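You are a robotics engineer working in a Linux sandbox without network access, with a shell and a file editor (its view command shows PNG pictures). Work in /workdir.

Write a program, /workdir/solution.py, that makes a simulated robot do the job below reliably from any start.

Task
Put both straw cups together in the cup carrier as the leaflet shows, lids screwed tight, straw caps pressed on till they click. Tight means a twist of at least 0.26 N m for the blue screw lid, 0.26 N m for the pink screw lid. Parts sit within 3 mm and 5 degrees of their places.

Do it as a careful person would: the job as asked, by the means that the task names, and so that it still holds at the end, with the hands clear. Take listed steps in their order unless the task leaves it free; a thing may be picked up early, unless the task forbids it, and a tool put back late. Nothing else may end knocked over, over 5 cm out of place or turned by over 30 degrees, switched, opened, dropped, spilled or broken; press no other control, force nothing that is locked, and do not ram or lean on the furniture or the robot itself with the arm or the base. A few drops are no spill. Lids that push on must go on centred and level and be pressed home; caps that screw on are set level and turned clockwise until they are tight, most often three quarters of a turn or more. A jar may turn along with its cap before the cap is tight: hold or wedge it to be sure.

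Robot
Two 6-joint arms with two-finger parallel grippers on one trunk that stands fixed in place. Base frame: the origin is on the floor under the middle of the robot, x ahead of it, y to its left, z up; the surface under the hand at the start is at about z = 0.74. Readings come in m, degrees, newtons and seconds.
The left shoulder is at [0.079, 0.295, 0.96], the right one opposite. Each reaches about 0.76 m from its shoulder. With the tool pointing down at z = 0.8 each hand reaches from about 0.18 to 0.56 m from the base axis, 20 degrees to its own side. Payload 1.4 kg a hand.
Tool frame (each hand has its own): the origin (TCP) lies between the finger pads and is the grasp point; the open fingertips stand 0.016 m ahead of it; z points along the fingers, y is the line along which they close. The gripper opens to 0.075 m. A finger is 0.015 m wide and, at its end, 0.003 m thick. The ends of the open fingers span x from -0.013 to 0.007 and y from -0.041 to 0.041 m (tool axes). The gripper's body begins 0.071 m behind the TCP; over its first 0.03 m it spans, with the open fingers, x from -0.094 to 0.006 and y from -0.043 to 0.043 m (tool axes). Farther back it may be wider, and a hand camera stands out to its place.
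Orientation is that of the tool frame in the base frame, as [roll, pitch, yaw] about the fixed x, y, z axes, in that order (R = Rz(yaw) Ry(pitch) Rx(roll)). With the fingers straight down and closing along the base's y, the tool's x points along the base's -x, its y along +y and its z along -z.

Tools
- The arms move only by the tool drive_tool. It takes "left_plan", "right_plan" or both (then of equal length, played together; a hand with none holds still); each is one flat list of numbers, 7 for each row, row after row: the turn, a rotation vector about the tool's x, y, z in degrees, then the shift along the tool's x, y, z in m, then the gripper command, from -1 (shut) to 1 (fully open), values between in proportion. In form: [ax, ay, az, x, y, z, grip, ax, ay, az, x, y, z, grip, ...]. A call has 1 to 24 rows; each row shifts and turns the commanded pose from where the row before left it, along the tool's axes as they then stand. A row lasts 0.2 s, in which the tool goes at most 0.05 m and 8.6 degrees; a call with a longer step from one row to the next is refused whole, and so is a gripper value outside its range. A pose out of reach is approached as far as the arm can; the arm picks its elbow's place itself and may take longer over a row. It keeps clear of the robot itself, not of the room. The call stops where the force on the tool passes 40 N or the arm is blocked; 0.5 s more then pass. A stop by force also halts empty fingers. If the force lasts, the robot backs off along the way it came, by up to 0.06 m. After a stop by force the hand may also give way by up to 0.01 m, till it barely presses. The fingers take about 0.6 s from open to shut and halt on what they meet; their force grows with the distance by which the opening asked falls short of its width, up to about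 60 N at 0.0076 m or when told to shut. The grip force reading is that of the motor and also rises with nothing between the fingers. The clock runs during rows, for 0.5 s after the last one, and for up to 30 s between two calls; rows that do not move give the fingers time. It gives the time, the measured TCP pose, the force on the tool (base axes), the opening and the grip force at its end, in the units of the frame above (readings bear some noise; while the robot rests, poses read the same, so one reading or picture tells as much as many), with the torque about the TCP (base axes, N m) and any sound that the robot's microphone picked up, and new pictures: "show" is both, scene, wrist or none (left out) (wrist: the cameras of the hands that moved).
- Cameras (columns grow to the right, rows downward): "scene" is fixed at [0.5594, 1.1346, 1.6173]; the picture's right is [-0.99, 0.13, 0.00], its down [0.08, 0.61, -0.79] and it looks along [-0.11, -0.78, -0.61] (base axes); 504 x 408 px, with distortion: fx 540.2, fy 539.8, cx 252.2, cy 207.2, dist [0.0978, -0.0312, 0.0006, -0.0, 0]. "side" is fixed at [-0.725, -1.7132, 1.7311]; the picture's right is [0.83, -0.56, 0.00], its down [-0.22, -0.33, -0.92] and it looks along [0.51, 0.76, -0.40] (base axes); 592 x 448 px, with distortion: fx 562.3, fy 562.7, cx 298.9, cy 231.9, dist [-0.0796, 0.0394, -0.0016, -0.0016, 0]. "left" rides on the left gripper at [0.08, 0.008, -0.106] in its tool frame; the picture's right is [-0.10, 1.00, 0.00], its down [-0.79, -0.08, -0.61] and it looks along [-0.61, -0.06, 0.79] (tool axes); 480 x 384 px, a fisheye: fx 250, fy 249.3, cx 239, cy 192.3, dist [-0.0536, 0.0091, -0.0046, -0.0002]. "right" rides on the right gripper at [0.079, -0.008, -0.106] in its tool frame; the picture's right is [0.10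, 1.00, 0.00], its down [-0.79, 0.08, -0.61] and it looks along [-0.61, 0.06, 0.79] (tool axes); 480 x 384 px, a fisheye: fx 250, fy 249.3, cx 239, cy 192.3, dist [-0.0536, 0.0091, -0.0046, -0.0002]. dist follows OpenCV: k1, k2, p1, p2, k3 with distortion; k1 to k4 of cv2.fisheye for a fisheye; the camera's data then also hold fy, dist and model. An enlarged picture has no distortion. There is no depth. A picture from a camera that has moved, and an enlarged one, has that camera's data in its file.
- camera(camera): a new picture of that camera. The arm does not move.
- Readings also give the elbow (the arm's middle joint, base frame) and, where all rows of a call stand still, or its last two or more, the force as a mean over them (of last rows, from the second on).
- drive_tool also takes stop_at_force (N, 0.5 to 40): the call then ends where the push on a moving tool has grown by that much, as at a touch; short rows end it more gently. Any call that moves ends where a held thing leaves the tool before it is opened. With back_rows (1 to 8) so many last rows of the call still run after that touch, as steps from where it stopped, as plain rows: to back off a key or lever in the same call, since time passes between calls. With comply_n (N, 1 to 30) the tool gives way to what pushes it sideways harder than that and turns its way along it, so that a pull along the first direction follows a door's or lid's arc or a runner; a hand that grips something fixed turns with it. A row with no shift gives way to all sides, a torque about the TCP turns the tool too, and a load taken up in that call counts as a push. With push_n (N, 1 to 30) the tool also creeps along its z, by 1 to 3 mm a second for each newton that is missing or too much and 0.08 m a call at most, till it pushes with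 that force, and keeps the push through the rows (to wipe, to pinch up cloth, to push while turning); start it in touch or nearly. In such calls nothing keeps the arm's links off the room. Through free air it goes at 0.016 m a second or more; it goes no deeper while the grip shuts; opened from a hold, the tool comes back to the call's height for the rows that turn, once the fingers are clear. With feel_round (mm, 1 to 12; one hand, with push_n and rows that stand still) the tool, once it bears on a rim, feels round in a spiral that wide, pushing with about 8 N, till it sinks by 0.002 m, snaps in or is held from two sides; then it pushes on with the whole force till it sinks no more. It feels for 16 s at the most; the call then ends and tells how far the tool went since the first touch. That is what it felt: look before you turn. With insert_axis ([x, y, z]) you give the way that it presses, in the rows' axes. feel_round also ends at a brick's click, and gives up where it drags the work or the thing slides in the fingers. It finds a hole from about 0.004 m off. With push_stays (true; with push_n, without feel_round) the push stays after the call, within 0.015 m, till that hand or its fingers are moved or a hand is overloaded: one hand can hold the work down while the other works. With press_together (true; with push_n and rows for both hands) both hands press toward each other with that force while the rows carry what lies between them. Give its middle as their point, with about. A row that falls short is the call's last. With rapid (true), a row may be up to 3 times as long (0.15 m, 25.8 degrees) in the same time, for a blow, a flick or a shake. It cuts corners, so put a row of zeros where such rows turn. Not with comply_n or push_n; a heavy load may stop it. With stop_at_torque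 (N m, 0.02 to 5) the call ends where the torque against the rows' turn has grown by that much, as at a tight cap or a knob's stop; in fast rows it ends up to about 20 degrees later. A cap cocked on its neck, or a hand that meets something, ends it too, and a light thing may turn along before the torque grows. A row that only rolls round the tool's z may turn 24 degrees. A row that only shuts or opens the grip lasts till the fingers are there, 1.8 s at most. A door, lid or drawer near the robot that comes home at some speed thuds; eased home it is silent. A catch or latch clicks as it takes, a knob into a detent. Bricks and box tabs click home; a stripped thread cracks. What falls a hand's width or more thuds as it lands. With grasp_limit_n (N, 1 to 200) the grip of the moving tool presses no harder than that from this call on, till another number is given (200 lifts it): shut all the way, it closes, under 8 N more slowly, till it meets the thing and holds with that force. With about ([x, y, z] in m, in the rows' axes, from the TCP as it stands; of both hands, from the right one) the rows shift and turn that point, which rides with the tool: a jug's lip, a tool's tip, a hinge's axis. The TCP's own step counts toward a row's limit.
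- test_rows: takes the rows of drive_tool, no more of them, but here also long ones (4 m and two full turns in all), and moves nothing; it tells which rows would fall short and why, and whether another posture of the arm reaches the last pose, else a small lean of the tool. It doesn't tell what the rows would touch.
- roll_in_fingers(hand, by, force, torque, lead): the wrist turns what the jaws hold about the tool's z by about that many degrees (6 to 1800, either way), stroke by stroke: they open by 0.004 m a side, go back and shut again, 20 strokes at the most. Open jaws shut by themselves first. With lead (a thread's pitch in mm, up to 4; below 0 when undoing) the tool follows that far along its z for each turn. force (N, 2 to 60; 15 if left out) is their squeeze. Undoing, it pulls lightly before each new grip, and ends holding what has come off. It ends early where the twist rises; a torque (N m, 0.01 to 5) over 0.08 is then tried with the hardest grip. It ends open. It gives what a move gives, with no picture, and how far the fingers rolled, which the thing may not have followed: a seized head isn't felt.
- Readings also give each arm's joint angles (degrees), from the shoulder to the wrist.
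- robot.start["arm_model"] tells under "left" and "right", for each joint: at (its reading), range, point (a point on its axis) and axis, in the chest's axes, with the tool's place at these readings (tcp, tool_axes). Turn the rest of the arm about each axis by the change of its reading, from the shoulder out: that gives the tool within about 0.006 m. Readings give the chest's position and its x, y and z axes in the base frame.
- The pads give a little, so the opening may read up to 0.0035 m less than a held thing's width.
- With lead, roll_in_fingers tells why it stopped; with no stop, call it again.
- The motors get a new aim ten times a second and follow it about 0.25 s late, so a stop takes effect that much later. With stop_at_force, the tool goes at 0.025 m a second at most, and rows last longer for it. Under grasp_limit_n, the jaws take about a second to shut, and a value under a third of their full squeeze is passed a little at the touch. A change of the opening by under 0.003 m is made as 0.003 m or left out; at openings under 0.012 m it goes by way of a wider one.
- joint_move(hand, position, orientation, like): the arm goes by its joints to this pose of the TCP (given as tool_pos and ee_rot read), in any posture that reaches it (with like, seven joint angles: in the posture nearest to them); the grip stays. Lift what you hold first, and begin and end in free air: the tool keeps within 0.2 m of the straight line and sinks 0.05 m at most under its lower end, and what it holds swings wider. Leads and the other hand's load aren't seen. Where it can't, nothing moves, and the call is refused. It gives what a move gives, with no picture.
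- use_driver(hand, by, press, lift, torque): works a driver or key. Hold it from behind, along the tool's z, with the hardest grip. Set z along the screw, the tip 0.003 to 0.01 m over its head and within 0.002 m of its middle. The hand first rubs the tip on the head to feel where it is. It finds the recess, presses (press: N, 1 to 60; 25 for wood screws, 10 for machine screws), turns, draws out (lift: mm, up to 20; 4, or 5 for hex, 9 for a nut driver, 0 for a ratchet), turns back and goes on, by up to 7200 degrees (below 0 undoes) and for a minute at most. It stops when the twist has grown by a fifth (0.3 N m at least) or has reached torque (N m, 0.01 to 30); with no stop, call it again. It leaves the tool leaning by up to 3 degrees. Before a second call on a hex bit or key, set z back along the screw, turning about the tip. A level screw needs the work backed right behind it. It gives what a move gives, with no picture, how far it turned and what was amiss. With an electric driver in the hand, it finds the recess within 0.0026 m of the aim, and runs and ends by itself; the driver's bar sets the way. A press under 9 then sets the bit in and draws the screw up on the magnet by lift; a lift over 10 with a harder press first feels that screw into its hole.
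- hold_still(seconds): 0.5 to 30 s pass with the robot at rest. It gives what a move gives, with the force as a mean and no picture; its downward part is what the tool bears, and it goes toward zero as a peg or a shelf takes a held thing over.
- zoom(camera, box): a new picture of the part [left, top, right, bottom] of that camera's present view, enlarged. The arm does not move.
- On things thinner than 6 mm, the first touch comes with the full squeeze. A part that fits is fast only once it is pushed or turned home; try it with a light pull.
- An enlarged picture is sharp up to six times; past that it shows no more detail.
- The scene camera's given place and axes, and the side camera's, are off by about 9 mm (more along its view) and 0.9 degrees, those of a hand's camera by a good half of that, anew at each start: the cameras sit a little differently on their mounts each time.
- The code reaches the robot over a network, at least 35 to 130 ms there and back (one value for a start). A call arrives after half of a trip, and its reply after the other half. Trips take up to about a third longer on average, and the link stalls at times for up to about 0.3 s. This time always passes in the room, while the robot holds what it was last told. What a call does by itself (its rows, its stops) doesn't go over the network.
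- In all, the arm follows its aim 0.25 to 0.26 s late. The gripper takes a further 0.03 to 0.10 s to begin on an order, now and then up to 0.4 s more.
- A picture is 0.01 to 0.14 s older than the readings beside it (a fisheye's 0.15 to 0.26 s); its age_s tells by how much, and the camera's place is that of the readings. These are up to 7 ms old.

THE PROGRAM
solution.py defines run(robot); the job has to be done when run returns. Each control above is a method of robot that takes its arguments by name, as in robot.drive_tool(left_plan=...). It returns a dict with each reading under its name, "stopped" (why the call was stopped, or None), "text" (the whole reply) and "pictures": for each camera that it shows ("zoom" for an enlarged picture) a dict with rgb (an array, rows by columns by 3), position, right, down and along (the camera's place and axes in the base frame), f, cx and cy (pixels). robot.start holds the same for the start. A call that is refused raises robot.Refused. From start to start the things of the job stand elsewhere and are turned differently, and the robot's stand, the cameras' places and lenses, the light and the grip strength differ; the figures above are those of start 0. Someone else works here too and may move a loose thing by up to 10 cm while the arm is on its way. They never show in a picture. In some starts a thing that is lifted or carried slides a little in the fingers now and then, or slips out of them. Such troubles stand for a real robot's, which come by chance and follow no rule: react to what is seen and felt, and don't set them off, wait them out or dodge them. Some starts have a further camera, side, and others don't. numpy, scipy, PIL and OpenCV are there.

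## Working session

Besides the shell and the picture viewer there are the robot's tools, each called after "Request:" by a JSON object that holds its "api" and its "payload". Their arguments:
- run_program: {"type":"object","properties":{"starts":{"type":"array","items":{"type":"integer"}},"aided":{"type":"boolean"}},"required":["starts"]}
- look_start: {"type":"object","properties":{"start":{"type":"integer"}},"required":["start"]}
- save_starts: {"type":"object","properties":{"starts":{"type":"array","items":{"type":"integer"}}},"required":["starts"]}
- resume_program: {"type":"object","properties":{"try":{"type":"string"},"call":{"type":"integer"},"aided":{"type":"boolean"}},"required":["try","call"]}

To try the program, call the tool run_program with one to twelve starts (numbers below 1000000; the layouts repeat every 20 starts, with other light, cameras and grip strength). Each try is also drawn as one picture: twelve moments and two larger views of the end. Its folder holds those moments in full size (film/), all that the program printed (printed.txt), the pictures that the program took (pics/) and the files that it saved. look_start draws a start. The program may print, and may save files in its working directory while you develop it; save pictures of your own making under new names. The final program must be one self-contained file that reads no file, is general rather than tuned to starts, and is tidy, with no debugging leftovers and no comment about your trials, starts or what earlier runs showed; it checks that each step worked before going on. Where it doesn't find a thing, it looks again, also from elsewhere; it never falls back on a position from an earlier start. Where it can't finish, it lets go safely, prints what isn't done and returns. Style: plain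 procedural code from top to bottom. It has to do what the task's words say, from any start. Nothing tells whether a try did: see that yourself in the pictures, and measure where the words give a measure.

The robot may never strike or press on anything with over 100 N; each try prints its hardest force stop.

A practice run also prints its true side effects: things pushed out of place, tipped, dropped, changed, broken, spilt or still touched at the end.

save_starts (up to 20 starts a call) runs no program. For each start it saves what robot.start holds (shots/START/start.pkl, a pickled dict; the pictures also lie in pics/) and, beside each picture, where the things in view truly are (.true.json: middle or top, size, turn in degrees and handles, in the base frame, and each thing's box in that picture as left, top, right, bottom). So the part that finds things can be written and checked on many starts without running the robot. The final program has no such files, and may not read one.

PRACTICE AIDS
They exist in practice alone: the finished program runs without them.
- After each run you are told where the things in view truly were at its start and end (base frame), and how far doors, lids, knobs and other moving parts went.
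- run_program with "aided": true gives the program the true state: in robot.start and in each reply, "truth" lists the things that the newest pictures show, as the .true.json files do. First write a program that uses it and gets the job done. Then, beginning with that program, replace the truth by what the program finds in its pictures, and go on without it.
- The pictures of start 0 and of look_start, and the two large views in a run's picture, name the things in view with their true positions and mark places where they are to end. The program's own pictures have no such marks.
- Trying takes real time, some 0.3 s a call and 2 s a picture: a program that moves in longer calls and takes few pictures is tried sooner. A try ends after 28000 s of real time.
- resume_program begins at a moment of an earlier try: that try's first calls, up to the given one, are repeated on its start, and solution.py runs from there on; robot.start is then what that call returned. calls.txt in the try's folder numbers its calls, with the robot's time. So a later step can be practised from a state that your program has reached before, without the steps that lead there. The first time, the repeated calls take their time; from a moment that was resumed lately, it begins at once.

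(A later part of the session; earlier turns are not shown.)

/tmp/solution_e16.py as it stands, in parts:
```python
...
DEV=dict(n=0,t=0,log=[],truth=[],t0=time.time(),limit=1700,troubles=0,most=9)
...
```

Request:
{"api": "run_program", "payload": {"starts": [126,132,110]}}

```text
start 126: the program ran to its end; ended at 943 s after 823 calls; force stops 0; side effects: none; picture: runs/049_start126/film.png
truly, at the start (base frame, m): cup carrier middle [0.32, -0.143, 0.748], turned -121.0 degrees; blue bumper middle [0.503, 0.133, 0.756], turned 116.0 degrees; blue cup middle [0.614, -0.022, 0.787], turned -85.0 degrees; fruit basket middle [0.304, 0.034, 0.779], turned -144.0 degrees; blue straw middle [0.532, -0.097, 0.81], turned 0.0 degrees; pink bumper middle [0.428, -0.318, 0.756], turned 32.0 degrees; pink cup middle [0.568, -0.269, 0.787], turned 7.0 degrees; fruit basket middle [0.467, -0.232, 0.779], turned -71.0 degrees; pink straw middle [0.532, -0.157, 0.81], turned 0.0 degrees; blue screw lid middle [0.41, 0.145, 0.755], turned 66.0 degrees; blue straw cap middle [0.59, 0.068, 0.749], turned -8.0 degrees; pink screw lid middle [0.613, -0.427, 0.755], turned 53.0 degrees; pink straw cap middle [0.487, -0.493, 0.749], turned -83.0 degrees; straw stand middle [0.532, -0.127, 0.76], turned -90.0 degrees
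truly, at the end (base frame, m): cup carrier middle [0.32, -0.142, 0.748], turned -121.0 degrees; blue bumper middle [0.349, -0.101, 0.761], turned 81.0 degrees; blue cup middle [0.349, -0.101, 0.796], turned 137.0 degrees; fruit basket middle [0.348, -0.101, 0.812], turned 59.0 degrees; blue straw middle [0.348, -0.101, 0.842], turned 12.0 degrees; pink bumper middle [0.296, -0.189, 0.761], turned 110.0 degrees; pink cup middle [0.296, -0.189, 0.796], turned -53.0 degrees; fruit basket middle [0.296, -0.188, 0.812], turned -178.0 degrees; pink straw middle [0.296, -0.189, 0.842], turned 16.0 degrees; blue screw lid middle [0.349, -0.101, 0.846], turned -171.0 degrees; blue straw cap middle [0.349, -0.101, 0.903], turned 8.0 degrees; pink screw lid middle [0.296, -0.189, 0.846], turned -89.0 degrees; pink straw cap middle [0.296, -0.189, 0.903], turned -75.0 degrees
blue bumper: it is not where it was
Both cups are together.

start 132: the program ran to its end; ended at 895 s after 786 calls; force stops 0; side effects: none; picture: runs/049_start132/film.png
truly, at the start (base frame, m): cup carrier middle [0.345, -0.158, 0.748], turned -85.0 degrees; blue bumper middle [0.28, 0.054, 0.756], turned 9.0 degrees; blue cup middle [0.603, 0.061, 0.787], turned -41.0 degrees; fruit basket middle [0.492, 0.267, 0.779], turned 10.0 degrees; blue straw middle [0.488, -0.1, 0.81], turned 20.0 degrees; pink bumper middle [0.537, -0.251, 0.756], turned -8.0 degrees; pink cup middle [0.473, -0.352, 0.787], turned 23.0 degrees; fruit basket middle [0.623, -0.46, 0.779], turned -6.0 degrees; pink straw middle [0.508, -0.157, 0.81], turned 20.0 degrees; blue screw lid middle [0.402, 0.07, 0.755], turned -45.0 degrees; blue straw cap middle [0.49, -0.023, 0.749], turned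 -78.0 degrees; pink screw lid middle [0.383, -0.351, 0.755], turned 175.0 degrees; pink straw cap middle [0.643, -0.27, 0.749], turned -89.0 degrees; straw stand middle [0.498, -0.129, 0.76], turned -70.0 degrees
truly, at the end (base frame, m): cup carrier middle [0.345, -0.159, 0.748], turned -85.0 degrees; blue bumper middle [0.346, -0.108, 0.761], turned -41.0 degrees; blue cup middle [0.345, -0.108, 0.796], turned 163.0 degrees; fruit basket middle [0.346, -0.108, 0.812], turned -175.0 degrees; blue straw middle [0.345, -0.109, 0.842], turned 21.0 degrees; pink bumper middle [0.353, -0.211, 0.761], turned -4.0 degrees; pink cup middle [0.353, -0.212, 0.796], turned -88.0 degrees; fruit basket middle [0.353, -0.211, 0.812], turned -87.0 degrees; pink straw middle [0.352, -0.212, 0.842], turned 24.0 degrees; blue screw lid middle [0.345, -0.108, 0.846], turned 75.0 degrees; blue straw cap middle [0.345, -0.108, 0.903], turned -165.0 degrees; pink screw lid middle [0.353, -0.212, 0.846], turned -19.0 degrees; pink straw cap middle [0.353, -0.212, 0.903], turned 121.0 degrees
Both cups are together.

start 110: the program ran to its end; ended at 802 s after 705 calls; force stops 0; side effects: none; picture: runs/049_start110/film.png
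truly, at the start (base frame, m): cup carrier middle [0.453, 0.11, 0.748], turned -96.0 degrees; blue bumper middle [0.311, 0.004, 0.756], turned 3.0 degrees; blue cup middle [0.663, 0.48, 0.787], turned -110.0 degrees; fruit basket middle [0.577, 0.316, 0.779], turned -176.0 degrees; blue straw middle [0.588, 0.036, 0.81], turned -14.0 degrees; pink bumper middle [0.326, 0.17, 0.756], turned 1.0 degrees; pink cup middle [0.429, -0.066, 0.787], turned 108.0 degrees; fruit basket middle [0.525, -0.166, 0.779], turned -138.0 degrees; pink straw middle [0.574, -0.022, 0.81], turned -14.0 degrees; blue screw lid middle [0.482, 0.313, 0.755], turned 103.0 degrees; blue straw cap middle [0.375, 0.294, 0.749], turned 128.0 degrees; pink screw lid middle [0.677, -0.147, 0.755], turned -131.0 degrees; pink straw cap middle [0.408, -0.154, 0.749], turned -51.0 degrees; straw stand middle [0.581, 0.007, 0.76], turned -104.0 degrees
truly, at the end (base frame, m): cup carrier middle [0.453, 0.111, 0.748], turned -96.0 degrees; blue bumper middle [0.462, 0.161, 0.761], turned -5.0 degrees; blue cup middle [0.463, 0.161, 0.796], turned 93.0 degrees; fruit basket middle [0.462, 0.16, 0.812], turned 45.0 degrees; blue straw middle [0.463, 0.161, 0.842], turned 0.0 degrees; pink bumper middle [0.449, 0.058, 0.761], turned -15.0 degrees; pink cup middle [0.45, 0.058, 0.796], turned -1.0 degrees; fruit basket middle [0.45, 0.058, 0.812], turned 124.0 degrees; pink straw middle [0.449, 0.058, 0.842], turned -3.0 degrees; blue screw lid middle [0.463, 0.161, 0.846], turned -90.0 degrees; blue straw cap middle [0.463, 0.161, 0.903], turned 135.0 degrees; pink screw lid middle [0.45, 0.058, 0.846], turned 36.0 degrees; pink straw cap middle [0.45, 0.058, 0.903], turned -135.0 degrees
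Both cups are together.
```

```bash
cd /workdir; md5sum solution.py final_v14.py runs/049_start126/solution.py; grep -c "trace\|DEV\|pickle\|open(" solution.py; python3 - <<'P'
from PIL import Image,ImageDraw
rs=['046_start104','046_start105','046_start109','049_start126','049_start132','049_start110']
im=Image.new('RGB',(1500,800))
for i,r in enumerate(rs):
    a=Image.open(f'runs/{r}/film.png').convert('RGB').crop((70,600,570,1000)); ImageDraw.Draw(a).text((4,4),r,fill='white'); im.paste(a,(500*(i%3),400*(i//3)))
im.save('/tmp/ends.png')
P
```

```text
3f45086fc8d41171a3519485021772cf  solution.py
3f45086fc8d41171a3519485021772cf  final_v14.py
3f45086fc8d41171a3519485021772cf  runs/049_start126/solution.py
0
```

View /tmp/ends.png

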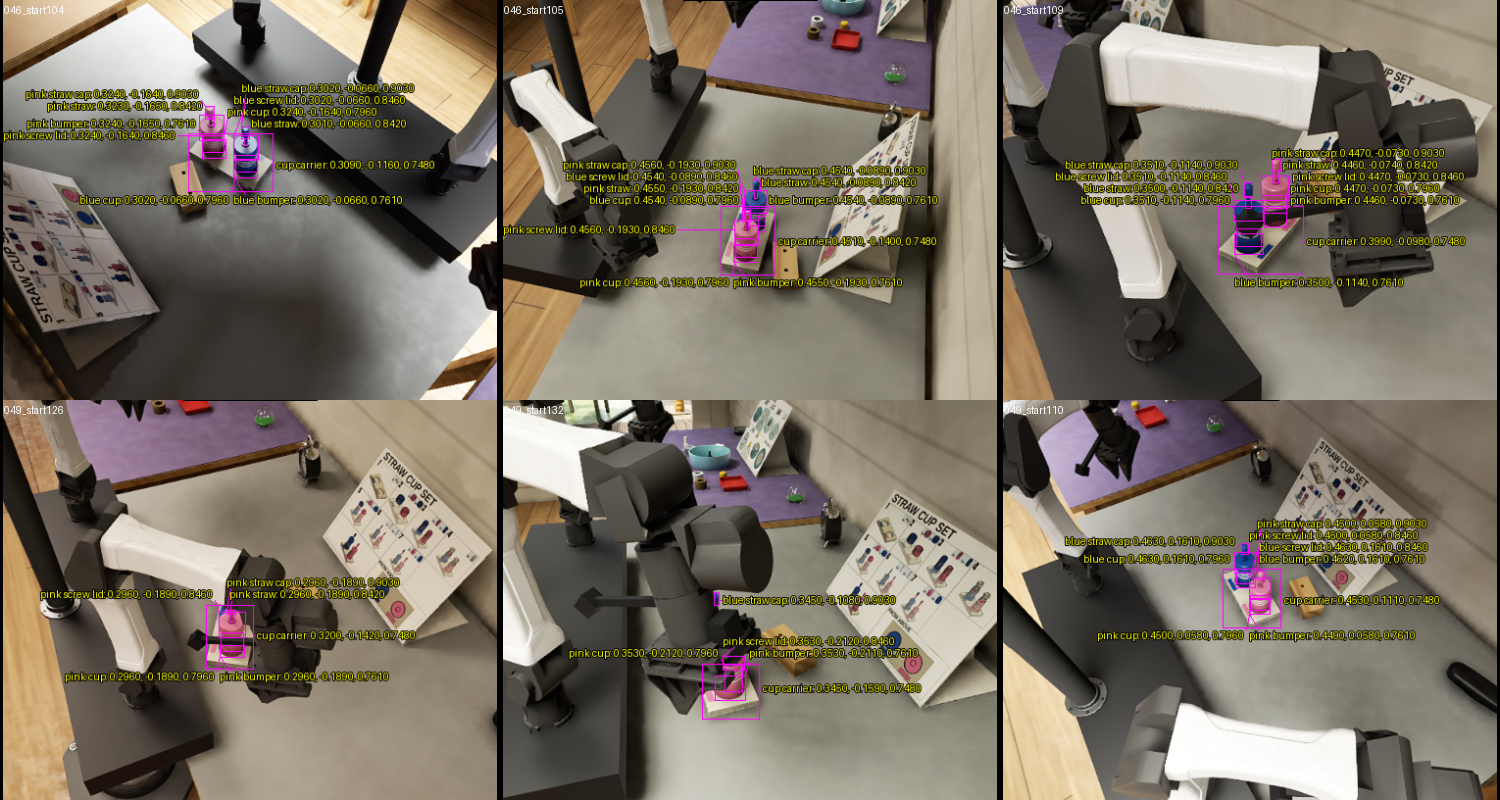

